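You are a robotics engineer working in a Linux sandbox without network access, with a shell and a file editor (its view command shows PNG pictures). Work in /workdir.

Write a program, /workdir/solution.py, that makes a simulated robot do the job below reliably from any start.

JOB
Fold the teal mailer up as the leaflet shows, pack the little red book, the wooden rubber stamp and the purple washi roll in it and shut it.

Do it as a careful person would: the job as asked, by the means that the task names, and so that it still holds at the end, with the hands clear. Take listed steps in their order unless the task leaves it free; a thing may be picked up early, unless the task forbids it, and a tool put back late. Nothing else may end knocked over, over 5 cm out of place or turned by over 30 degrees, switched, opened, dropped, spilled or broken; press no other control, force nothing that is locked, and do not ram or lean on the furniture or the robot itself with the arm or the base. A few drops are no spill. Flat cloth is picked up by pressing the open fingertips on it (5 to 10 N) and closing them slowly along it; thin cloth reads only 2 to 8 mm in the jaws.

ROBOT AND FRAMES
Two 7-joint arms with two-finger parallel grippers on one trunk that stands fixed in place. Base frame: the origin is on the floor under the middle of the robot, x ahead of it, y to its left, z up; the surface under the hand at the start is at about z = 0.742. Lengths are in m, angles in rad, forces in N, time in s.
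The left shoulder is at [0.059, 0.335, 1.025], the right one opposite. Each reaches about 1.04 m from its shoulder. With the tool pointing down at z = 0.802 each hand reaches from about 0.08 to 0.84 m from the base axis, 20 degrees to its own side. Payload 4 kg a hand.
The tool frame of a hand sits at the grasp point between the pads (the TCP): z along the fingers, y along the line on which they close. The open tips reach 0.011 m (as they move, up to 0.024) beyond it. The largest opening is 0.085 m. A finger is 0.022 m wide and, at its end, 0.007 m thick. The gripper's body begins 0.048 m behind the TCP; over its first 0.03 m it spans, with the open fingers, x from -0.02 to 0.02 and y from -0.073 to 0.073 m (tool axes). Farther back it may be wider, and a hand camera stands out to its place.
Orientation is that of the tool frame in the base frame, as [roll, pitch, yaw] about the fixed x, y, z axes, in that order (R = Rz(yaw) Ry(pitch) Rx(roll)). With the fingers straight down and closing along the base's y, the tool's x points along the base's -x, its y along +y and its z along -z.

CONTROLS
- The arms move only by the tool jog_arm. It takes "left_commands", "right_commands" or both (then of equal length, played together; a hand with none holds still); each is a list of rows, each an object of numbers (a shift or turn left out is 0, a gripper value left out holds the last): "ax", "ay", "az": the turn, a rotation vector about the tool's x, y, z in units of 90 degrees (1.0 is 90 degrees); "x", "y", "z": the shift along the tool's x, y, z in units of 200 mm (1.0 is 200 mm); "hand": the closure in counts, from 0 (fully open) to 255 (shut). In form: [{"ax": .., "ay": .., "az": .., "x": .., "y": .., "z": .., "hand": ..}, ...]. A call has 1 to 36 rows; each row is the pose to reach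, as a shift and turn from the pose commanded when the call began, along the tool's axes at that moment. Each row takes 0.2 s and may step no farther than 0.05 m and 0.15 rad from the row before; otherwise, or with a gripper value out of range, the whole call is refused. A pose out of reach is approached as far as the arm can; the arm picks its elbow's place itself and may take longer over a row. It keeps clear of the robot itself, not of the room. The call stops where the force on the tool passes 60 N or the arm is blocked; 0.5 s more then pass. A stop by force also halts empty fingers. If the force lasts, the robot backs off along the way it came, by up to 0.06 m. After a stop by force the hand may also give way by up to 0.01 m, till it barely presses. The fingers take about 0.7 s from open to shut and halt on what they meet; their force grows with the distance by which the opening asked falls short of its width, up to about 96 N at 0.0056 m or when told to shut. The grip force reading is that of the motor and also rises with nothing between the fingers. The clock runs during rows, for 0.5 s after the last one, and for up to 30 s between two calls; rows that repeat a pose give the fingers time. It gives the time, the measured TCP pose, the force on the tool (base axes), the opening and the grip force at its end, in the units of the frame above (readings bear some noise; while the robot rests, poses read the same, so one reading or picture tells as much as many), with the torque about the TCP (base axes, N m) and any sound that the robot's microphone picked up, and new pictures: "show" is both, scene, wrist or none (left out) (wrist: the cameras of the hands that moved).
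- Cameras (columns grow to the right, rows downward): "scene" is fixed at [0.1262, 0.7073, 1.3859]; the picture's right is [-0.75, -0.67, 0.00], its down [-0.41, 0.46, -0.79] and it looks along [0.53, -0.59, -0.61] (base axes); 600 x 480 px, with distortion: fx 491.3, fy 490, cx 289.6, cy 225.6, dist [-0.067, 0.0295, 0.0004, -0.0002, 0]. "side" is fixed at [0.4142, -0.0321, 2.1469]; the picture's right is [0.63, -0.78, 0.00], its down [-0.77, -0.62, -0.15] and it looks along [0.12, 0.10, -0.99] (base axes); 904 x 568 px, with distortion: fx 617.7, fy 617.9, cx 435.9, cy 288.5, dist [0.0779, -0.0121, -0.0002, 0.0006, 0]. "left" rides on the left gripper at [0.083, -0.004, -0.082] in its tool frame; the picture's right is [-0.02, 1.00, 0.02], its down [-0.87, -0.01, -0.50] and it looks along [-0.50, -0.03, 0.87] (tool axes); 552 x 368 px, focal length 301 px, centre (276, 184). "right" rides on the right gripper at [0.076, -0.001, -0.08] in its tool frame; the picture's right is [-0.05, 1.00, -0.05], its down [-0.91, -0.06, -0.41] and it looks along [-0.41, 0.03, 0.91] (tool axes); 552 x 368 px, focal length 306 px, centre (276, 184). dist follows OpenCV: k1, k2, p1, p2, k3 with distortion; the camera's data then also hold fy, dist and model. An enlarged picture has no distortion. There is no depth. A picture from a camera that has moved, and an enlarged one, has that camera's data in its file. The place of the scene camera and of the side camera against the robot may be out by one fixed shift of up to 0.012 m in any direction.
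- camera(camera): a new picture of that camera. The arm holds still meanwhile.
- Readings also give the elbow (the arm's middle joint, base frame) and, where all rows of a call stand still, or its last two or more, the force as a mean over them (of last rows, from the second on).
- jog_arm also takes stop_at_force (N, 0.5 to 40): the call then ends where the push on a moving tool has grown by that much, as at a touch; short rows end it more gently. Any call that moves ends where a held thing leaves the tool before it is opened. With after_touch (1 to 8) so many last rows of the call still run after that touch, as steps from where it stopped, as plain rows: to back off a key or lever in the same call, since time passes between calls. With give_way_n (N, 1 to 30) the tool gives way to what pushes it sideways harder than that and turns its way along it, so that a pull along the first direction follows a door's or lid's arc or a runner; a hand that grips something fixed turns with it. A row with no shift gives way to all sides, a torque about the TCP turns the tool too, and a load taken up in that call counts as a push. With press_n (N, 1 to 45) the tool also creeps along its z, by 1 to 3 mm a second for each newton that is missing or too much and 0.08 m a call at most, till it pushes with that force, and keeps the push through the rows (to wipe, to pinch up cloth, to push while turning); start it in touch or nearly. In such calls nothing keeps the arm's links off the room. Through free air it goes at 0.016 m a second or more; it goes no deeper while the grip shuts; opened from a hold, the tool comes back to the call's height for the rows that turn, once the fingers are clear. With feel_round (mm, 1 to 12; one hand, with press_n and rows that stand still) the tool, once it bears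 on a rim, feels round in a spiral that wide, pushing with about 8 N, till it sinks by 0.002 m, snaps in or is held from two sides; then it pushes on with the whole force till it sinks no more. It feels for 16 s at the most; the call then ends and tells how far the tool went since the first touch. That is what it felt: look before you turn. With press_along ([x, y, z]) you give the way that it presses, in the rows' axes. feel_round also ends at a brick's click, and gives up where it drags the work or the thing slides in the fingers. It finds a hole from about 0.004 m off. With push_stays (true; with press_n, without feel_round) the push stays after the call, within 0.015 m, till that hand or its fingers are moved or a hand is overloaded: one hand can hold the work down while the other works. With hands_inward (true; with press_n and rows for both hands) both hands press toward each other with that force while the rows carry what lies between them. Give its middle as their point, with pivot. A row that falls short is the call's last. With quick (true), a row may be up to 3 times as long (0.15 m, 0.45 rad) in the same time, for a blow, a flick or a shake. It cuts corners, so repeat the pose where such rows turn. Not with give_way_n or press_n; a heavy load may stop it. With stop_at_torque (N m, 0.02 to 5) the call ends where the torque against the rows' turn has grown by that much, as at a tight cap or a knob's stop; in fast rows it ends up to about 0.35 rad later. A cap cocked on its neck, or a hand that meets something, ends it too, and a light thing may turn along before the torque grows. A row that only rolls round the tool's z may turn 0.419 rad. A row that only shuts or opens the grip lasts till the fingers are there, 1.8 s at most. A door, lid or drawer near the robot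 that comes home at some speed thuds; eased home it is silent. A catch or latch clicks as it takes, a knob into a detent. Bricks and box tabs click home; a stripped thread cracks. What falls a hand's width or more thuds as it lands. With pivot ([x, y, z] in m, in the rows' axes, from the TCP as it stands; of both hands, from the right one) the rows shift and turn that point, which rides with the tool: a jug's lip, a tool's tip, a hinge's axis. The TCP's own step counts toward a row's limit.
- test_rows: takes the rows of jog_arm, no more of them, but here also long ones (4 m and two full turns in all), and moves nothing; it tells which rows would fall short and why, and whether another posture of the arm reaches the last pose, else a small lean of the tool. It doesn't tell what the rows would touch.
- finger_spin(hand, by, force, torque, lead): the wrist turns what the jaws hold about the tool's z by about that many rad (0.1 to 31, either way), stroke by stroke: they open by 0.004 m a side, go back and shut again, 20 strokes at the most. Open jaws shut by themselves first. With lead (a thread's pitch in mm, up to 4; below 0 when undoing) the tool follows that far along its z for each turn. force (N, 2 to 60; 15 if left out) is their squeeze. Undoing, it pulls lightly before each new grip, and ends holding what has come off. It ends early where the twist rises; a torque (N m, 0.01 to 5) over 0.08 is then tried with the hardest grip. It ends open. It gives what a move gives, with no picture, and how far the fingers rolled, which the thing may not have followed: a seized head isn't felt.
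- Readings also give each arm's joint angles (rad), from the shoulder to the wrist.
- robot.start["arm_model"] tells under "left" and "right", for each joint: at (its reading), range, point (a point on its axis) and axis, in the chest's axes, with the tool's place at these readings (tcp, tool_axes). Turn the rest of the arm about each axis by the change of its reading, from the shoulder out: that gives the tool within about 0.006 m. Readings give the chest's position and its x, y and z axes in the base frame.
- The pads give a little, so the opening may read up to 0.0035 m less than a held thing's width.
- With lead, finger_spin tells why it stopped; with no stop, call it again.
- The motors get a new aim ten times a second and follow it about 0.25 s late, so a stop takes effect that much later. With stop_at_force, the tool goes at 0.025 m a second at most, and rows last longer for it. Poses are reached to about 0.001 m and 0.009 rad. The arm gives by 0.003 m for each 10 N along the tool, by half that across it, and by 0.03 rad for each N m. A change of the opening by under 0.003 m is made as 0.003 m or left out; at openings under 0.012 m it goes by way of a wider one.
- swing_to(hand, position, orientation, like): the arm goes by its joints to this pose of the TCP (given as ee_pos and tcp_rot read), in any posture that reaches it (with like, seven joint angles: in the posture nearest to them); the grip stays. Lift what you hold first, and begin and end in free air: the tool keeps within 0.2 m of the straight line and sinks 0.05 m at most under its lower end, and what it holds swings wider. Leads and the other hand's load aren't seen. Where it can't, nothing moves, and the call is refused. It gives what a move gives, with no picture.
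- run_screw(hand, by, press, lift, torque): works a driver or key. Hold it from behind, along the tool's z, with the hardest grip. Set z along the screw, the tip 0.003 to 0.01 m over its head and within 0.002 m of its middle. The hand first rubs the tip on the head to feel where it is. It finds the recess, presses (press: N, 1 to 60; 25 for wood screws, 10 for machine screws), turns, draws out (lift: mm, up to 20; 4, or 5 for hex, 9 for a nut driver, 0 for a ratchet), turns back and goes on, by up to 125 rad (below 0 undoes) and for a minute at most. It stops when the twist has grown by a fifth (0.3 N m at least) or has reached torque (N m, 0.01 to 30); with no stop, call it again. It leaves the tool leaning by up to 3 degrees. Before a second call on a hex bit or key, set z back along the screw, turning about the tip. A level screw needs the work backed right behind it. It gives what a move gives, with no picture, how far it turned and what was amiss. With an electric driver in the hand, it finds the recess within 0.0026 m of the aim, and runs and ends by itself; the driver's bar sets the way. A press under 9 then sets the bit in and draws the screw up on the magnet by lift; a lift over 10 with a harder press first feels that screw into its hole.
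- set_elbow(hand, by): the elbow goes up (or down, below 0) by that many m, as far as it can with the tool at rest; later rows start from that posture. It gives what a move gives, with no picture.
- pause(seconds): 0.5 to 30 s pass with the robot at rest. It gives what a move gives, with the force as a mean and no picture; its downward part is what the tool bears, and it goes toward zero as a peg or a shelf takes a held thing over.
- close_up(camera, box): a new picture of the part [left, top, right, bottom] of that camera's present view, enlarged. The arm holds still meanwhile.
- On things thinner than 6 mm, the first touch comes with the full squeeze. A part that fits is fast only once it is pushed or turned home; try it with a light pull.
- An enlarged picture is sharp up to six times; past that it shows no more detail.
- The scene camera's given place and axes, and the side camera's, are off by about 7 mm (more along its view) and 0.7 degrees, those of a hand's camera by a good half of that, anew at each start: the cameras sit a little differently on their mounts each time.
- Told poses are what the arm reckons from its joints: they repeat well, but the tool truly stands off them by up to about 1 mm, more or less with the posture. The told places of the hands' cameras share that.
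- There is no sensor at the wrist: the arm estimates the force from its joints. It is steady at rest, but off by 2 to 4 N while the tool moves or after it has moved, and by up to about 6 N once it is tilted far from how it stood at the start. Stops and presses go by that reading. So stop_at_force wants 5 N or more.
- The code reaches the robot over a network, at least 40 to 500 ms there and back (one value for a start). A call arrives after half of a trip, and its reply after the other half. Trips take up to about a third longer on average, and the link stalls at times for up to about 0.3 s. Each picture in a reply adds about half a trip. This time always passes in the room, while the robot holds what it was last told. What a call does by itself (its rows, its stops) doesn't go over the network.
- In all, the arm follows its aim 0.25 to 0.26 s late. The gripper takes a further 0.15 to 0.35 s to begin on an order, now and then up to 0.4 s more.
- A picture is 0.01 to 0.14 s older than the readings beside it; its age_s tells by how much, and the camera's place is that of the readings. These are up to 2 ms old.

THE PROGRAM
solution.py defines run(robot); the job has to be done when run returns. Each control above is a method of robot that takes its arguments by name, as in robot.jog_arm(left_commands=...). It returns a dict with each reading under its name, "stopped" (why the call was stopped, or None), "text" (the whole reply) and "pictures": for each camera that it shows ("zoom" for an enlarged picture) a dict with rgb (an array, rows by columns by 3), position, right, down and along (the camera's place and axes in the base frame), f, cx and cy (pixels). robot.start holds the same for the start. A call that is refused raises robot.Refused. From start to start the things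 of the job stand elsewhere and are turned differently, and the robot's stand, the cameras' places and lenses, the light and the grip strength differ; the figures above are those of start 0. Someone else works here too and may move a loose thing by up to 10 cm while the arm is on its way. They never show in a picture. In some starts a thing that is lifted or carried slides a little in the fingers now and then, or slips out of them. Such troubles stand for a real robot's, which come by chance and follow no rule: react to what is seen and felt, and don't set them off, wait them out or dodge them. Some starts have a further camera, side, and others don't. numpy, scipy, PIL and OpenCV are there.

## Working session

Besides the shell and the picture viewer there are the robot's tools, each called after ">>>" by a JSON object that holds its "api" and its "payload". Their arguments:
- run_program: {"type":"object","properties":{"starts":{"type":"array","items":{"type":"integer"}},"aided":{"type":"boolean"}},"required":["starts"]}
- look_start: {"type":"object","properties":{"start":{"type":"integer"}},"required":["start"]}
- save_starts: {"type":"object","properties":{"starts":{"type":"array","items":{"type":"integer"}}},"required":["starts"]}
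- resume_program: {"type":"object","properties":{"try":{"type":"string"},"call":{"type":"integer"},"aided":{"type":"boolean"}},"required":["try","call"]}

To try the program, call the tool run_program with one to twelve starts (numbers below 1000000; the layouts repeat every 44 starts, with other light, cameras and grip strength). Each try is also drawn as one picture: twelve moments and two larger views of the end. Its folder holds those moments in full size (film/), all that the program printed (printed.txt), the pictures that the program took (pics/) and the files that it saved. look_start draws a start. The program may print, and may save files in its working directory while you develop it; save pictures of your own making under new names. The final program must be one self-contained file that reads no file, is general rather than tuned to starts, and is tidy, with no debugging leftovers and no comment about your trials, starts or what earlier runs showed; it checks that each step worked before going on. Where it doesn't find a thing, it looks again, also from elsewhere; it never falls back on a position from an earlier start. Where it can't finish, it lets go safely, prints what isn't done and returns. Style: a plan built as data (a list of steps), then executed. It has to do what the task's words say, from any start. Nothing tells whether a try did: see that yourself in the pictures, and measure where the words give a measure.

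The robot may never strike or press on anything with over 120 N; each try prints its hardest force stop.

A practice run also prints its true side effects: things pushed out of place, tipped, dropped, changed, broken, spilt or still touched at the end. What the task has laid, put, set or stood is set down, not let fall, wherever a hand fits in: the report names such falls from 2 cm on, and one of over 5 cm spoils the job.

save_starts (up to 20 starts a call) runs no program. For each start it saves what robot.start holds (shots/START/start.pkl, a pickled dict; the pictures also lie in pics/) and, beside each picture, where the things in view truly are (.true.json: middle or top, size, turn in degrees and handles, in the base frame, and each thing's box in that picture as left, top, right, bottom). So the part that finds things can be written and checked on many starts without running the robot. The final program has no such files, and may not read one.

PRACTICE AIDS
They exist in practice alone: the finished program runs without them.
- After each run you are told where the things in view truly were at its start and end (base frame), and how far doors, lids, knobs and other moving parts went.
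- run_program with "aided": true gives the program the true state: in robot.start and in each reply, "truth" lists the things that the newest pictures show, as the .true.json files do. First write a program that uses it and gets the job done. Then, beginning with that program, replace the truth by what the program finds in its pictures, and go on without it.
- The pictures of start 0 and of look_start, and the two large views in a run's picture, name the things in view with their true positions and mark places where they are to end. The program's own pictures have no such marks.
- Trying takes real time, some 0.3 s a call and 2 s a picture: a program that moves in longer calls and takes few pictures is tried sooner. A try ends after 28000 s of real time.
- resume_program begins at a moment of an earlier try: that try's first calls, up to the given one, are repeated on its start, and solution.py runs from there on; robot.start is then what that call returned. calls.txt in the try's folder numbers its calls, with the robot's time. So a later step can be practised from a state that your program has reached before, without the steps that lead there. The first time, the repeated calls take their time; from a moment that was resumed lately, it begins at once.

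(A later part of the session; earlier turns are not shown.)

```bash
cd /workdir && cat src/e_pack.py src/z_plan.py
```

```text
# ---------------------------------------------------------------- packing

TRAY = 6.0
Tray = namedtuple("Tray", "middle yaw left_edge")
GATE = (-30, -265)
VIEWPOINTS = [(500, -50), (450, -300), (700, -50), (500, 200), (300, -50)]
Berth = namedtuple("Berth", "spot lean tilt give play")
BERTHS = {
    "book": Berth((5, 12), -5, 0, (-8, 2), 6),
    "stamp": Berth((-23, -27), 0, 7, (-6, 14), 2),
    "roll": Berth((30, -29), -11, 8, (-13, 0), 4),
}


def spot_thing(job, name, view, around, reach):
    """Look for a thing that lies within reach of a place, and note it if it is there."""
    face = job.things[name].face if name in job.things else None
    thing = find_thing(view, LOOKS[name], face, np.array([*around[:2], job.mailer.origin[2] + TRAY]), reach)
    if thing:
        job.things[name] = thing
    return thing is not None


def seek(job, name):
    """Look for a thing from high up, from one place after another."""
    for x, y in VIEWPOINTS:
        travel(job, 290, right=over(job.mailer.from_base((x, y, 0))[:2], stance(90 - job.mailer.yaw), OPEN, 290))
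        if spot_thing(job, name, job.eyes.view("right"), (x, y - 100), 250):
            return
    raise Failed(f"the {name} is nowhere to be seen")


def astride_thing(job, name, height, width):
    """The right hand across a thing, with its camera clear of the lid's wing. The roll is taken clear of the tray's handles."""
    thing = job.things[name]
    spot = job.mailer.from_base(thing.top)[:2]
    camera = 70 + wrap(thing.yaw - job.mailer.yaw - 70, 180)
    if name == "roll":
        camera = min((150, 90), key=lambda c: abs(wrap(job.tray.yaw - job.mailer.yaw - c, 180)))
    now = stance_angles("right", job.hands.asked("right").rotation)[0]
    choices = [c for c in (camera, 45 + wrap(camera + 135)) if spot[1] + 105 * sin(c) < -170 or sin(c) <= 0]
    camera = min(choices, key=lambda c: abs(c - now) > 20)
    return over(spot, turn(Z, camera - 180) @ stance(180, (BERTHS[name].lean, 0)), width, height)


def at_gate(pose, height):
    """The place beside the box where the right hand has room to turn."""
    return over(GATE, pose.rotation, pose.width, height)


def home_in(job, name):
    """Bring the open hand down over a thing, looking at each stage, till it is close above it."""
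    hands = job.hands
    height = 40 if np.linalg.norm(job.mailer.from_base(job.things[name].top) - hands.tips("right")) < 50 else 110
    for _ in range(8):
        goal = astride_thing(job, name, height, min(OPEN, job.things[name].width + 20))
        if np.trace(goal.rotation.T @ hands.asked("right").rotation) < 1 + 2 * cos(25):
            travel(job, max(110, hands.tips("right")[2]), right=at_gate(hands.asked("right"), 110))
            hands.go("right", at_gate(goal, 110))
        travel(job, min(110, hands.tips("right")[2]), right=goal)
        aimed = job.things[name]
        if not spot_thing(job, name, job.eyes.view("right"), aimed.top, 130):
            seek(job, name)
            travel(job, 290, right=at_gate(hands.asked("right"), 110))
        off = np.linalg.norm(job.things[name].top - aimed.top) + abs(wrap(job.things[name].yaw - aimed.yaw, 180))
        if height < 110 and off < 8:
            return
        height = 40 if off < 40 else 110
    raise Failed(f"the hand does not get over the {name}")


def holds(job):
    hands = job.hands
    return hands.width("right") > hands.asked("right").width + 0.5 and hands.reading["right_gripper_force"] > 6


def make_room(job):
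    """A finger has come down on a neighbour: ease that aside with the thin end of the finger."""
    hands = job.hands
    eased = hands.shifted("right", 2 * Z)
    hands.go("right", eased, eased, *[eased._replace(width=width) for width in spread(eased.width, min(OPEN, eased.width + 16), 4)], rest=4)
    hands.go("right", hands.shifted("right", 25 * Z))


def take(job, name):
    """Grip a thing across its width and lift it. Gives the hand's view of the grip, or None if it missed."""
    hands = job.hands
    home_in(job, name)
    width = job.things[name].width
    hands.go("right", astride_thing(job, name, 32, width + 10), rest=2)
    low = astride_thing(job, name, TRAY + 4, width + 10)
    if not hands.go("right", low, step=5, stop_at_force=8):
        if hands.tips("right")[2] > tips_of(low)[2] + 5:
            return make_room(job)
        hands.go("right", hands.shifted("right", Z))
    for squeeze in (2, 5, 8):
        hands.go("right", hands.shifted("right", width=width - squeeze), rest=6)
        if holds(job) and hands.reading["right_gripper_force"] > 12:
            break
    grip = job.eyes.view("right")
    hands.go("right", hands.shifted("right", 32 * Z), step=16)
    return grip if holds(job) else None


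def slid_in_hand(job, name, grip):
    """How far the held thing has slid away from the camera since it was gripped; None if it is not there."""
    view = job.eyes.view("right")
    view.place, view.axes = grip.place, grip.axes
    likeness, slid = follow_face(grip, view, job.things[name])
    return slid if likeness > 0.45 and holds(job) else None


def set_down(job, pose, clearance):
    """Lower the held thing till it touches, and let go."""
    hands = job.hands
    hands.go("right", moved(pose, -3 * Z), step=3, stop_at_force=7)
    hands.go("right", hands.shifted("right", width=min(OPEN, hands.width("right") + clearance)), rest=5)


def put_back(job, name):
    """Lay a thing that sits badly in the fingers where it came from."""
    hands = job.hands
    held = hands.asked("right")
    down = astride_thing(job, name, TRAY + 3, held.width)
    hands.go("right", at_gate(held, 100), at_gate(down, 50), moved(down, 40 * Z), moved(down, 25 * Z), step=25)
    if holds(job):
        set_down(job, down, 10)
    hands.go("right", hands.shifted("right", 50 * Z))


def push_book_aside(job, x, width):
    """The open hand fits only in the middle of the box, so the book is slid to the left wall."""
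    hands, rotation, x = job.hands, stance(180, (-5, 0)), np.clip(x, -4, 6)
    stop = tips_at((0, 105, 25), stance(12, (0, 54)))
    hands.go("left", moved(stop, (0, 60, 90)), moved(stop, 30 * Y), stop)
    behind = over((x, BERTHS["book"].spot[1] - width / 2 - BACKING - 3), rotation, 0, CARD + 8)
    ahead = over((x, 75 - width - TIP), rotation, 0, CARD + 8)
    hands.go("right", hands.shifted("right", 25 * Z), hands.shifted("right", 30 * Z), hands.shifted("right", 30 * Z, 0), rest=5)
    hands.go("right", moved(behind, 18 * Z), behind, ahead, moved(ahead, -8 * Y), step=8)
    hands.go("left", moved(stop, (0, 80, 60)))


def box_is_fuller(job):
    """Look into the box from above. Tells whether more of its floor is covered than before."""
    hands = job.hands
    above = over((-15, 0), stance(180), OPEN, 105)
    hands.go("right", above, rest=3)
    floor = job.mailer.to_base(level_grid((10, 0, 12), 74, 2)[:, 17:-17])
    before, job.covered = job.covered, 4 * np.sum(1 - teal(job.eyes.view("right").colours(floor)))
    hands.go("right", at_gate(above, 110))
    return job.covered > before + 500


def carry_in(job, name, grip):
    """Carry the held thing to its place in the box. Tells whether it got into the box."""
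    hands, berth = job.hands, BERTHS[name]
    held, width = hands.asked("right"), hands.width("right")
    down = over(berth.spot, turn(X, -berth.tilt) @ stance(180, (berth.lean, 0)), held.width, CARD + 3)
    above = moved(down, (min(0, -15 - berth.spot[0]), 0, 95))
    if not (hands.go("right", at_gate(held, 42), at_gate(down, 42), step=25) and holds(job)):
        return False
    hands.go("right", moved(above, -180 * Y), above, step=25)
    job.look()
    if holds(job):
        slid = slid_in_hand(job, name, grip)
        if slid is None or abs(slid + np.clip(-slid, *berth.give)) > berth.play:
            put_back(job, name)
            return False
        down = moved(down, np.clip(-slid, *berth.give) * X)
        hands.go("right", moved(down, 78 * Z), moved(down, 20 * Z), step=25)
        set_down(job, down, 5)
        if name == "book":
            push_book_aside(job, tips_of(down)[0] + slid, width)
        hands.go("right", hands.shifted("right", 75 * Z), step=25)
    return box_is_fuller(job)


def pack(job, name):
    for _ in range(5):
        grip = take(job, name)
        if grip and carry_in(job, name, grip):
            return
    raise Failed(f"the {name} could not be carried to the box")


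def pack_under_lid(job, name):
    """Pack a thing whose place is at the back. If the hand has to brush the lid aside, the other holds the box down meanwhile."""
    hands, on_wall = job.hands, tips_at((-20, 91, 80), stance(12, (0, 54)))
    if job.mailer.bend["back"] + job.mailer.bend["lid"] < 88:
        return pack(job, name)
    job.look()
    hands.go("left", moved(on_wall, (0, 60, 30)), moved(on_wall, 25 * Z))
    hands.go("left", on_wall, step=5)
    press(job, "left", 12)
    pack(job, name)
    hands.go("left", moved(on_wall, 25 * Z), moved(on_wall, (20, 95, 25)), step=20)

# ---------------------------------------------------------------- the plan

TABLE = 742.0
USUAL_JOINTS = (-0.3, 0.5, -0.8, 1.5, 0.4, 1.4, 2.5)


class Job:
    """The robot and all that it knows of the work."""

    def __init__(self, robot):
        self.robot = robot
        self.mailer = Mailer((0, 0, TABLE))
        self.hands = Hands(robot, self.mailer)
        self.eyes = Eyes(robot, self.hands)
        self.things, self.tray, self.covered = {}, None, 0.0
        self.holder, self.locked = None, set()

    def lock(self, bends):
        """These creases are now held at these angles."""
        self.mailer.bend.update(bends)
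        self.locked |= bends.keys()

    def look(self, *worked, slid=None):
        return self.eyes.look(worked, slid or (1.5 if self.holder else 4), self.locked)

    def stands(self, name, least, most, *others):
        """Whether a crease is seen to be bent within these bounds, after work on it and maybe on others."""
        self.look(name, *others)
        return least <= self.mailer.bend[name] <= most

    def check(self, name, least, most, *others):
        if not self.stands(name, least, most, *others):
            raise Failed(f"the {name} panel stands at {self.mailer.bend[name]:.0f} degrees")

    def check_raised(self, name, least, most):
        """Check a wall that has been raised from flat."""
        self.check(name, -90, most)
        if self.mailer.bend[name] < least:
            self.mailer.bend.update({other: 0.0 for other in PANELS if other != name and hangs_on(other, name)})
            raise Missed(f"the {name} wall stays down")


def stand_ready(job):
    """Bring an arm that starts in an odd posture to the usual one."""
    hands = job.hands
    for hand in SIDE:
        if np.abs(np.subtract(hands.reading[hand + "_joint angles"], USUAL_JOINTS)).max() > 1.4:
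            hands.swing(hand, hands.asked(hand)._replace(rotation=stance(0)), USUAL_JOINTS[:6] + (-0.5,))


def find_mailer(job):
    """Find the flat blank in the first pictures, or else with the left hand's camera from above."""
    mailer, tracker, views = job.mailer, job.eyes.tracker, list(job.eyes.first.values())
    for viewpoint in [(560, 280), (560, 100), None]:
        match, found, view = max(((*find_blank(view, TABLE), view) for view in views), key=lambda result: result[0])
        if match > 0.55:
            break
        if viewpoint is None:
            raise Failed("the blank is nowhere to be seen")
        travel(job, 330, left=over(viewpoint, stance(0), OPEN, 330))
        views = [job.eyes.view("left"), job.eyes.view("scene")]
    mailer.origin, mailer.yaw = found.origin, found.yaw
    tracker.fit([view], (6, 4, 3, 2, 1.5))
    tracker.fit([other for other in views if other is not view], (14, 12, 9, 6, 4, 3, 2, 1.5))


def find_things(job):
    """Find the things. They lie in a row, which shows where their tray is and which way it runs."""
    for name in LOOKS:
        if not spot_thing(job, name, job.eyes.first["right"], (520, -170), 280):
            seek(job, name)
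    row = np.array([thing.top[:2] for thing in job.things.values()])
    middle = row.mean(axis=0)
    job.tray = Tray(middle, bearing(np.linalg.svd(row - middle)[2][0]), max(middle[1] + 60, row[:, 1].max() + 35))


def survey(job):
    """See the blank from two sides with each hand, which shows how the cameras sit, and feel the table's height."""
    hands, mailer = job.hands, job.mailer
    for x, camera, height in [(-30, 140, 190), (60, -20, 90)]:
        places = {hand: over((x, 145 * s - 40), stance(-s * camera - mailer.yaw), OPEN, height) for hand, s in SIDE.items()}
        travel(job, height, **{hand: hands.within_reach(hand, place) for hand, place in places.items()})
        if job.look(slid=0.1) < 0.7:
            raise Failed("the blank does not look as it should")
    hands.go_together({hand: [over((35 * s, 120 * s - 50), places[hand].rotation, 0, height) for height in (50, 16)]
                       for hand, s in SIDE.items()}, step=25, rest=3)
    hands.go_together({hand: [hands.shifted(hand, -17 * Z)] for hand in SIDE}, step=4)
    for hand in SIDE:
        press(job, hand, 13)
    felt = np.mean([hands.tips(hand)[2] for hand in SIDE]) - CARD
    hands.go_together({hand: [hands.shifted(hand, 60 * Z)] for hand in SIDE}, step=20)
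    job.eyes.tracker.felt_table(mailer.origin[2] + felt)


Step = namedtuple("Step", "what action arguments", defaults=[()])

PLAN = [
    Step("bring the arms to their usual posture", stand_ready),
    Step("find the blank", find_mailer),
    Step("find the things to pack", find_things),
    Step("measure where the blank lies", survey),
    Step("turn the blank to face the robot", square_up),
    Step("raise the front wall", raise_front),
    Step("set the blank straight again", straighten),
    Step("raise the back wall", raise_back),
    Step("crease the back wall", overfold_back),
    Step("take hold of the front wall", hold_front_wall, ["right"]),
    Step("draw the mailer out", slide_mailer, [500, 230, 10, 305]),
    Step("fold the left ears in", fold_ears, ["left"]),
    Step("change hands", hold_front_wall, ["left"]),
    Step("fold the right ears in", fold_ears, ["right"]),
    Step("set the back wall upright", square_back_wall, ["right"]),
    Step("raise the right outer wall", raise_side, ["right"]),
    Step("roll the right inner wall in", roll_side, ["right"]),
    Step("change hands", hold_front_wall, ["right"]),
    Step("raise the left outer wall", raise_side, ["left"]),
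    Step("roll the left inner wall in", roll_side, ["left"]),
    Step("draw the box to the tray", slide_mailer, [490, 200, 0, 235]),
    Step("let go of the front wall", leave_front_wall),
    Step("pack the book", pack, ["book"]),
    Step("pack the stamp", pack, ["stamp"]),
    Step("pack the washi roll", pack_under_lid, ["roll"]),
    Step("take hold of the lid", hold_flap, ["left"]),
    Step("fold the right wing in", fold_wing, ["right"]),
    Step("change hands", hold_flap, ["right"]),
    Step("fold the left wing in", fold_wing, ["left"]),
    Step("fold the tuck flap in", fold_flap),
    Step("change hands", take_ridge),
    Step("tuck the flap in", tuck_flap_in),
    Step("press the lid home", press_lid_home),
]


def let_go_safely(job, hand):
    """Set down whatever a hand carries, open its fingers and draw it clear."""
    hands = job.hands
    hands.take_aim_from_reading(hand)
    if hand == "right" and holds(job) and hands.width(hand) > 12:
        hands.go(hand, hands.shifted(hand, -hands.tips(hand)[2] * Z), step=5, stop_at_force=7)
    opened = hands.shifted(hand, width=min(OPEN, hands.width(hand) + 10))
    hands.go(hand, opened, rest=5)
    hands.go(hand, drawn_back(opened, 20), step=5)
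    hands.go(hand, drawn_back(opened, 80), moved(drawn_back(opened, 80), 60 * Z), step=5, stop_at_force=25)


def carry_out(job, step):
    for _ in range(2):
        with suppress(Missed):
            return step.action(job, *step.arguments)
    return step.action(job, *step.arguments)


def run(robot):
    job = Job(robot)
    for index, step in enumerate(PLAN):
        try:
            carry_out(job, step)
        except (Failed, robot.Refused) as trouble:
            print(f"Could not {step.what}: {trouble}.")
            print("Not done: " + "; ".join(left.what for left in PLAN[index:]) + ".")
            for hand in sorted(SIDE, key=lambda hand: hand == job.holder):
                with suppress(Failed, robot.Refused):
                    let_go_safely(job, hand)
            return
    print("The mailer is folded, packed and shut.")
```

```bash
cd /workdir && cat src/c_things.py; cat dev/b2 dev/final dev/harness.py dev/s dev/v dev/at
```

```text
# ---------------------------------------------------------------- seeing the things

Patch = namedtuple("Patch", "oval shift length width tint")
Look = namedtuple("Look", "height patches")
Thing = namedtuple("Thing", "top yaw length width match face")
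LOOKS = {
    "book": Look(16, [Patch(False, 0, 76, 56, (0.68, -0.12, -0.3)), Patch(False, 2.3, 63.5, 48, (0.04, -0.1, 0.55)),
                      Patch(True, 1, 38, 28, (-0.12, 0, 0.05))]),
    "stamp": Look(17, [Patch(False, 0, 42, 48, (0.25, -0.29, 0.1)), Patch(True, 0, 24, 26, (0.14, -0.12, -0.35))]),
    "roll": Look(16, [Patch(True, 0, 48, 48, (0.24, 0.42, -0.15)), Patch(True, 0, 32.7, 32.7, (0.08, 0.08, 0.4)),
                      Patch(True, 0, 28.6, 28.6, (0, 0, -0.45))]),
}
TINT_WEIGHT = np.array([1, 1, 0.5], np.float32)


def tints(colours):
    """Redness, blueness and brightness, on scales on which light and colour cast only add a constant."""
    red, green, blue = np.moveaxis(np.log(colours + 8), -1, 0)
    return np.stack([red - green, blue - green, green], axis=-1) * TINT_WEIGHT


def covers(patch, points):
    half = np.array([patch.length, patch.width]) / 2
    off = np.abs(points[..., :2] - (patch.shift, 0))
    outside = (np.linalg.norm(off / half, axis=-1) - 1) * half.min() if patch.oval else np.max(off - half, axis=-1)
    return ramp(outside, 1.2, -1.2)[..., None]


def sketch(look, slant=(0, 0, 0)):
    """The tints on and round a thing's top, a pixel to the mm, on a neutral ground and with the side that a slanting view shows."""
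    body = look.patches[0]
    points = grid_under(np.zeros((body.width + 9, body.length + 9)))
    side = np.max([covers(body, points + np.multiply(slant, look.height * part)) for part in (0.5, 1)], axis=0)
    picture = side * (*body.tint[:2], body.tint[2] - 0.5)
    for patch in look.patches:
        picture += covers(patch, points) * (patch.tint - picture)
    return (picture * TINT_WEIGHT).astype(np.float32)


def grid_under(picture):
    rows, columns = (np.arange(count) - count // 2 for count in picture.shape[:2])
    return columns[None, :, None] * X + rows[:, None, None] * Y


def face_of(view, look, top, yaw, length):
    """The tints on a thing's top as a view shows them, brought to the size of its sketch."""
    points = grid_under(sketch(look)[6:-6, 6:-6]) * length / look.patches[0].length @ turn(Z, yaw).T + top
    return cv2.GaussianBlur(tints(view.colours(points)), (0, 0), 0.8)


def fit_thing(view, look, face, top, yaw):
    """Shift, turn and scale a thing's face, or else its sketch, till it matches the view best."""
    body, ray = look.patches[0], (top - view.place) @ turn(Z, yaw)
    picture = sketch(look, ray / -ray[2]) if face is None else face
    points = grid_under(picture)

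    def placed(guess):
        return points * guess[3] / body.length @ turn(Z, yaw + guess[2] * (not body.oval)).T + top + (*guess[:2], 0)

    def standard(tint):
        tint = tint[shown] - tint[shown].mean(axis=0)
        return tint.ravel() / max(np.linalg.norm(tint), 0.06 * np.sqrt(shown.sum()))

    def misfit(guess):
        return np.sum((standard(tints(view.colours(placed(guess)))) - wanted) ** 2) + ((guess[3] / body.length - 1) / 0.25) ** 4

    start = np.array([0, 0, 0, body.length], float)
    shown = view.shows(placed(start))
    if shown.mean() < 0.6:
        return Thing(top, yaw, body.length, body.width, 0, face)
    wanted = standard(picture)
    best = minimize(misfit, start, method="Nelder-Mead", options=dict(initial_simplex=start + np.eye(5, 4) * 3, xatol=0.2, fatol=1e-3))
    top, yaw, length = top + (*best.x[:2], 0), yaw + best.x[2] * (not body.oval), best.x[3]
    if face is None and shown.all():
        face = face_of(view, look, top, yaw, length)
    return Thing(top, yaw, length, length * body.width / body.length, 1 - best.fun / 2, face)


def match_thing(view, look, face, top, reach):
    body = look.patches[0]
    picture = np.ascontiguousarray((sketch(look) if face is None else face)[::2, ::2])
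    grid, hints = level_grid((0, 0, 0), 2 * int(reach / 2 + body.length / 4 + 3), 2.0), []
    for yaw in [0] if body.oval else range(0, 360, 10):
        points = grid @ turn(Z, yaw).T + top
        seen = tints(view.colours(points))
        match = cv2.matchTemplate(seen, picture, cv2.TM_CCOEFF_NORMED)
        contrast = cv2.matchTemplate(seen, picture, cv2.TM_CCOEFF) / np.sum((picture - picture.mean(axis=(0, 1))) ** 2)
        middles = points[len(picture) // 2:, picture.shape[1] // 2:][:len(match), :match.shape[1]]
        _, best, _, (column, row) = cv2.minMaxLoc(match * ramp(contrast, 0.1, 0.5) * view.shows(middles))
        hints.append((best, yaw, middles[row, column]))
    hints.sort(key=lambda hint: -hint[0])
    return max((fit_thing(view, look, face, middle, yaw) for _, yaw, middle in hints[:5]), key=lambda thing: thing.match)


def find_thing(view, look, face, foot, reach):
    """A thing that stands within reach of a spot, known by its sketch or else by the face that it showed before; or None."""
    thing = match_thing(view, look, None, foot + look.height * Z, reach)
    if thing.match < 0.7 and face is not None:
        again = match_thing(view, look, face, foot + look.height * Z, reach)
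        thing = again if again.match > 0.72 else thing
    return thing._replace(face=face if thing.face is None else thing.face) if thing.match > 0.6 else None


def follow_face(first, second, thing):
    """How alike the fine pattern on a thing is in two views from one place, and how far it has moved down the picture."""
    points = grid_under(np.zeros((int(thing.width) - 3, int(thing.length) - 3))) @ turn(Z, thing.yaw).T + thing.top
    away = unit(first.axes[1] * (1, 1, 0))

    def pattern(view, shift):
        tint = tints(view.colours(points + shift))
        return (cv2.GaussianBlur(tint, (0, 0), 1) - cv2.GaussianBlur(tint, (0, 0), 2)) * view.shows(points + shift)[..., None]

    wanted = unit(pattern(first, 0).ravel())
    return max((wanted @ unit(pattern(second, slid * away - sunk * Z).ravel()), slid) for slid in range(-24, 25) for sunk in range(9))
#!/usr/bin/env python3
# dev/b2 [last] | dev/b2 RUN first [last]
import sys,glob,base64,pickle,py_compile,os
os.chdir('/workdir'); a=sys.argv[1:]; state=''; first=0; last=99
if len(a)==1: last=int(a[0])
if len(a)>=2:
    r=a[0].split(':'); d=glob.glob(f'runs/{int(r[0]):03d}_start'+(r[1] if len(r)>1 else '*'))[0]; first=int(a[1]); last=int(a[2]) if len(a)>2 else 99
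    raw=open(glob.glob(f'{d}/**/state_{first:02d}.pkl',recursive=True)[0],'rb').read(); state=base64.b64encode(raw).decode()
    print('resume',os.path.basename(d),'call',pickle.loads(raw)['calls'])
s='\n'.join(open(f).read().rstrip('\n')+'\n' for f in sorted(glob.glob('src/*.py')))
open('solution.py','w').write(s+f'\nDEV_STATE={state!r}\nDEV_FIRST={first}\nDEV_LAST={last}\nDEV_SIDE={"SIDE" in os.environ}\n'+open('dev/harness.py').read()); py_compile.compile('solution.py',doraise=True)
#!/usr/bin/env python3
import glob,os,py_compile,ast,re,collections
os.chdir('/workdir')
s='\n'.join(open(f).read().rstrip('\n')+'\n' for f in sorted(glob.glob('src/*.py')))
open('solution.py','w').write(s); py_compile.compile('solution.py',doraise=True)
t=ast.parse(s)
words=collections.Counter(re.findall(r'\w+',s))
for n in ast.walk(t):
    if isinstance(n,(ast.FunctionDef,ast.ClassDef)) and words[n.name]<2: print('unused def',n.name)
    if isinstance(n,ast.FunctionDef):
        st={x.id for x in ast.walk(n) if isinstance(x,ast.Name) and isinstance(x.ctx,ast.Store)}|{a.arg for a in n.args.args}
        ld={x.id for x in ast.walk(n) if isinstance(x,ast.Name) and isinstance(x.ctx,ast.Load)}
        if st-ld-{'_','self'}: print('unused local',n.name,st-ld-{'_','self'})
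for n in t.body:
    if isinstance(n,ast.Assign):
        for x in ast.walk(n):
            if isinstance(x,ast.Name) and isinstance(x.ctx,ast.Store) and words[x.id]<2: print('unused global',x.id)
print(len(s.splitlines()),'lines', max(map(len,s.splitlines())),'max width', sum(len(l)>140 for l in s.splitlines()),'over 140')

# ================= dev harness
from scipy.optimize import least_squares
import pickle, base64, inspect, traceback, time
np.set_printoptions(precision=1, suppress=True, linewidth=200)
LOG = None; SHOWN={}
def log(*a):
    if LOG: print(*a, file=LOG, flush=True)
    else: print(*a)
def short(n): return ''.join(w[0] for w in n.split()) if ' ' in n else n
TRUE = {'front':'front wall','back':'back wall','lid':'lid','flap':'tuck flap'}
for s_ in SIDE:
    TRUE.update({s_+' front ear':s_+' front ear',s_+' back ear':s_+' back ear',s_+' outer':s_+' outer wall',s_+' top':s_+' wall top',s_+' inner':s_+' inner wall',s_+' wing':s_+' lid wing'})
def fmt(v,p=1): return '('+' '.join(f'{x:.{p}f}' for x in v)+')'
class Spy:
    def __init__(s, robot, calls=0):
        s.robot=robot; s.calls=calls; s.start=robot.start; s.Refused=robot.Refused; s.job=None; s.T={}; s.note(robot.start)
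    def note(s,r):
        for t in r.get('truth') or []: s.T[t['name'].replace('teal mailer ','')]=t
    def __getattr__(s,name):
        def call(**kw):
            r=getattr(s.robot,name)(**kw); s.calls+=1
            if name not in ('camera','close_up'): s.T={}
            s.note(r)
            if 'left_ee_pos' in r and s.job:
                H=s.job.hands; old=H.reading; H.reading=r; out=[]
                who=[f for f in inspect.stack(0)[1:6] if f.function not in ('go','go_together','call','send','swing')][0]
                for h in SIDE:
                    if h+'_commands' in kw or kw.get('hand')==h:
                        e=''
                        if h+'_commands' in kw:
                            c=kw[h+'_commands'][-1]; a=H.aim[h]; p=a.tcp+a.rotation@np.array([c['x'],c['y'],c['z']])*200
                            e=' e'+fmt((H.read_pose(h).tcp-p)@s.job.mailer.axes)
                        out.append(f"{h[0].upper()}{fmt(H.tips(h))}{e} F{fmt(H.force(h),0)} w{H.width(h):.1f}"+(f" g{r[h+'_gripper_force']:.0f}" if r[h+'_gripper_force']>2 and H.width(h)>.5 else '')+(' T'+fmt(np.array(r[h+'_wrist_torque'])@s.job.mailer.axes) if np.linalg.norm(r[h+'_wrist_torque'])>.9 else '')+(' J'+fmt(r[h+'_joint angles']) if r['stopped'] or 'approached as' in r['text'] else ''))
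                    elif np.linalg.norm(H.force(h))>7: out.append(f"{h[0]}F{fmt(H.force(h),0)}")
                H.reading=old
                log(f"{s.calls} {r['clock']:.0f}s {who.function}",*out)
                for l in r['text'].split('\n'):
                    if not l.startswith(('clock','left_','right_','chest')) and 'joints allow' not in l: log('   !',l[:200].split('; the commanded')[0])
            elif 'heard' in r['text']: log('   ! (in picture)',[l for l in r['text'].split('\n') if 'heard' in l])
            return r
        return call
def true_pose(T,m):
    ref={'back wall':(59,0),'front wall':(-59,0),'left outer wall':(0,98.2),'right outer wall':(0,-98.2)}
    pairs=[(v,np.array(T[n]['pivot'][:2])*1000) for n,v in ref.items() if n in T]
    if 'teal mailer' not in T: return None
    c=np.array(T['teal mailer']['centre'][:2])*1000; y=T['teal mailer']['yaw']+90; pairs.append(((0,0),c))
    def res(p): return np.r_[np.concatenate([p[:2]+turn(Z,p[2])[:2,:2]@v-w for v,w in pairs]),wrap(p[2]-y)]
    return least_squares(res,[*c,wrap(y)]).x
NAMES={'book':'little red book','stamp':'wooden rubber stamp','roll':'purple washi roll'}
def pack_view(v): return {**v.__dict__,'rgb':cv2.imencode('.jpg',v.rgb.round().astype(np.uint8),[cv2.IMWRITE_JPEG_QUALITY,98,cv2.IMWRITE_JPEG_SAMPLING_FACTOR,cv2.IMWRITE_JPEG_SAMPLING_FACTOR_444])[1]}
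JOB=[]; _follow=Tracker.follow; _find=find_thing; _place=Tracker.search_place
def truth_of(job):
    T=job.robot.T; p=true_pose(T,job.mailer)
    if p is None: return None
    m=job.mailer.bent(**{n:T[t]['now'] for n,t in TRUE.items() if t in T}); m.origin=np.array([*p[:2],job.true_z]); m.yaw=p[2]; return m
def follow(K,views,worked):
    if not JOB: return _follow(K,views,worked)
    job=JOB[0]; R=job.robot; m=job.mailer; t=truth_of(job); T=R.T; b=m.bent(); t0=time.process_time()
    pickle.dump(dict(state=K.state(),cov=K.covariance,views=[pack_view(v) for v in views],worked=worked,truth=t and t.__dict__),open(f'look_{R.calls:03d}.pkl','wb'))
    share=_follow(K,views,worked); o=[f"{R.calls}   LOOK moved{fmt([*b.from_base(m.origin)[:2],m.yaw-b.yaw],0)} {share:.2f}"]
    if t:
        e=[*t.from_base(m.origin)[:2],m.yaw-t.yaw]
        if np.abs(e).max()>1.2: o.append('ERR'+fmt(e))
        if abs(m.origin[2]-SHOWN.get('z',0))>.4: SHOWN['z']=m.origin[2]; o.append(f'zerr{m.origin[2]-t.origin[2]:.1f}')
        if T['teal mailer']['tilt']>1: o.append(f"tilt {T['teal mailer']['tilt']}")
    for n in TRUE:
        e=m.bend[n]-t.bend[n] if t else 0
        if abs(m.bend[n]-SHOWN.get(n,0))>3 or abs(e-SHOWN.get(n+'e',0))>4: SHOWN.update({n:m.bend[n],n+'e':e}); o.append(f"{short(n)}={m.bend[n]:.0f}"+(f'[{t.bend[n]:.0f}]' if abs(e)>2.5 else ''))
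    for k,n in NAMES.items():
        if t and n in T:
            c=t.from_base(np.array(T[n]['centre'])*1000)
            if abs(c[1])<100 and np.linalg.norm(c-SHOWN.get(k,0))>3: SHOWN[k]=c; o.append(k+fmt([*c,wrap(T[n]['yaw']-t.yaw,180)],0))
    if time.process_time()-t0>3: o.append(f'cpu{time.process_time()-t0:.0f}')
    log(*o); return share
def search_place(K,views): log('   LOST'); _place(K,views)
Tracker.follow=follow; Tracker.search_place=search_place
def find_thing(view,look,face,foot,reach):
    f=_find(view,look,face,foot,reach)
    if JOB:
        job=JOB[0]; R=job.robot; k=[k for k in LOOKS if LOOKS[k] is look][0]; t=R.T.get(NAMES[k])
        pickle.dump(dict(view=pack_view(view),name=k,foot=foot,reach=reach,truth=t),open(f'find_{R.calls:03d}_{k}.pkl','wb'))
        if not f: log(f"{R.calls}   FIND {k} NONE",t and fmt([*job.mailer.from_base(np.array(t['centre'])*1000),t['tilt']],0)); return f
        log(f"{R.calls}   FIND {k} {f.match:.2f} {fmt([*job.mailer.from_base(f.top),wrap(f.yaw-job.mailer.yaw,180)],0)} w{f.width:.1f}",*(['ERR'+fmt([*(f.top-np.array([*t['centre'][:2],t['foot_top_z'][1]])*1000)@job.mailer.axes,wrap(f.yaw-t['yaw']+90*(k=='stamp'),180)*(k!='roll'),f.width-t['size'][k!='stamp']*1000],0),f"tilt{t['tilt']}"*(t['tilt']>1)] if t else []))
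    return f
_ff=follow_face
def follow_face(a,b,thing):
    r=_ff(a,b,thing); job=JOB[0]; name=[k for k in job.things if job.things[k] is thing][0]; t=job.robot.T.get(NAMES[name])
    pickle.dump(dict(grip=pack_view(a),view=pack_view(b),thing=tuple(thing)),open(f'seat_{job.robot.calls:03d}_{name}.pkl','wb'))
    log(f'   SEAT {r[0]:.2f} scale - {r[1]}',t and fmt(job.mailer.from_base(np.array(t['centre'])*1000)-job.hands.tips('right'))+f" tilt {t['tilt']}"); return r
_fuller=box_is_fuller
def box_is_fuller(job):
    r=_fuller(job); log(f'   COVERED {job.covered:.0f} {r}'); return r
class DryJob(Job):
    def look(job,*a,**k): return 1
    def stands(job,*a,**k): return True
DRY_SKIP=('find_mailer','square_up','find_things')
def dump_state(job):
    H=job.hands; K=job.eyes.tracker
    return dict(calls=job.robot.calls,mailer=job.mailer.__dict__,aim={h:tuple(p) for h,p in H.aim.items()},reading={k:v for k,v in H.reading.items() if k not in('pictures','truth')},
        errors=K.errors,cov=K.covariance,first={c:{**v.__dict__,'rgb':None} for c,v in job.eyes.first.items()},things={k:tuple(t) for k,t in job.things.items()},
        extra={k:(tuple(v) if k=='tray' and v is not None else v) for k,v in job.__dict__.items() if k not in ('robot','mailer','hands','eyes','things')})
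def run(robot):
    global LOG
    LOG=open('log.txt','w'); st=pickle.loads(base64.b64decode(DEV_STATE)) if DEV_STATE else None
    spy=Spy(robot,st['calls'] if st else 0)
    spy.start={**st['reading'],'pictures':{}} if st else {**robot.start,'pictures':{c:p for c,p in robot.start['pictures'].items() if c!='side' or DEV_SIDE}}
    job=Job(spy); spy.job=job; JOB.append(job)
    if st:
        job.mailer.__dict__.update(st['mailer']); job.hands.aim={h:Pose(*p) for h,p in st['aim'].items()}; job.__dict__.update(st['extra']); job.tray=Tray(*job.tray); job.things={k:Thing(*t) for k,t in st['things'].items()}
        job.eyes.tracker.errors=st['errors']; job.eyes.tracker.covariance=st['cov']
        for c,d in st['first'].items(): job.eyes.first[c]=v=View.__new__(View); v.__dict__.update(d)
    elif 'teal mailer' in spy.T: T=spy.T; job.true_z=(sum(T['teal mailer']['foot_top_z'])+T['teal mailer']['centre'][2])/3*1000-1.5
    try:
        for i in range(DEV_FIRST,len(PLAN)+1):
            pickle.dump(dump_state(job),open(f'state_{i:02d}.pkl','wb'))
            if i>DEV_LAST or i==len(PLAN): break
            log(f'== {i} {PLAN[i].what}'); carry_out(job,PLAN[i])
    except Exception as e: log(traceback.format_exc()[-(200 if isinstance(e,Failed) else 900):]); print('EXC',i,e)
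#!/bin/bash
# dev/s RUN START first [last] : log of these steps
d=$(ls -d /workdir/runs/$(printf %03d $1)_start$2); echo "# $d" | sed 's/.workdir.runs.//'
awk -v a=$3 -v b=${4:-$3} '/^== /{p=($2>=a && $2<=b)} p' $d/log.txt | sed 's/ z-\?0 tilt 0//; s/   LOOK moved/ LOOK/; s/\([ (]\)-0\([ )]\)/\10\2/g' | cut -c1-170
#!/usr/bin/env python3
# dev/v RUN:START:CALL ... [w] : saved look with truth (green) and estimate (magenta) rims -> /tmp/a.png
import sys,os; os.environ['OMP_NUM_THREADS']='1'; sys.path.insert(0,'/workdir/dev'); from data import *
w=int(([a for a in sys.argv[1:] if ':' not in a] or [520])[0]); rows=[]
for a in sys.argv[1:]:
    if ':' not in a: continue
    r,s,c=a.split(':'); L=pickle.load(open(f'/workdir/runs/{int(r):03d}_start{s}/look_{int(c):03d}.pkl','rb'))
    m=S.Mailer(); K=S.Tracker(m); V=[unpack(v) for v in L['views']]; K.adopt(L['state'],V); K.covariance=L['cov'].copy(); K.follow(V,L['worked'])
    t=S.Mailer(); t.__dict__.update(L['truth'] or m.__dict__); out=[]
    for v in V:
        k=w/v.size[0]; im=cv2.resize(v.rgb.astype(np.uint8)[...,::-1],None,fx=k,fy=k)
        for mm,col in ((t,(0,255,0)),(m,(255,0,255))):
            for p in v.pixels(S.Solid(mm).edges(v)[1]): cv2.circle(im,tuple(np.int32((p+.5)*k*8)),10,col,-1,cv2.LINE_AA,3)
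        out.append(cv2.copyMakeBorder(im,0,int(w*.82)-im.shape[0],0,w-im.shape[1],0))
    rows.append(np.hstack(out+[out[0]*0]*(3-len(out))))
cv2.imwrite('/tmp/a.png',np.vstack(rows))
#!/usr/bin/env python3
# dev/at RUN:START:CALL[:cam,cam] ... [cols w] : pictures of the look that ended at this call -> /tmp/a.png
import sys,glob,os,re,subprocess
fs=[]; opt=[a for a in sys.argv[1:] if ':' not in a] or ['3','520']
for a in sys.argv[1:]:
    if ':' not in a: continue
    p=a.split(':'); d=f'/workdir/runs/{int(p[0]):03d}_start{p[1]}'; c=int(p[2]); cams=p[3].split(',') if len(p)>3 else None
    calls=[l for l in open(d+'/calls.txt') if re.match(r'\s*\d+',l)]
    ispic=[('camera' in l or 'close_up' in l) for l in calls]; n=sum(ispic[:c]); k=0
    while ispic[c-1-k]: k+=1
    pics=[f for f in sorted(glob.glob(d+'/pics/*.png')) if not os.path.basename(f).startswith('000')]
    fs+=[f for f in pics[n-k:n] if not cams or any(x in os.path.basename(f) for x in cams)]
print(*[os.path.basename(f) for f in fs]); subprocess.run(['/workdir/dev/mont.py',*opt,*fs])
```

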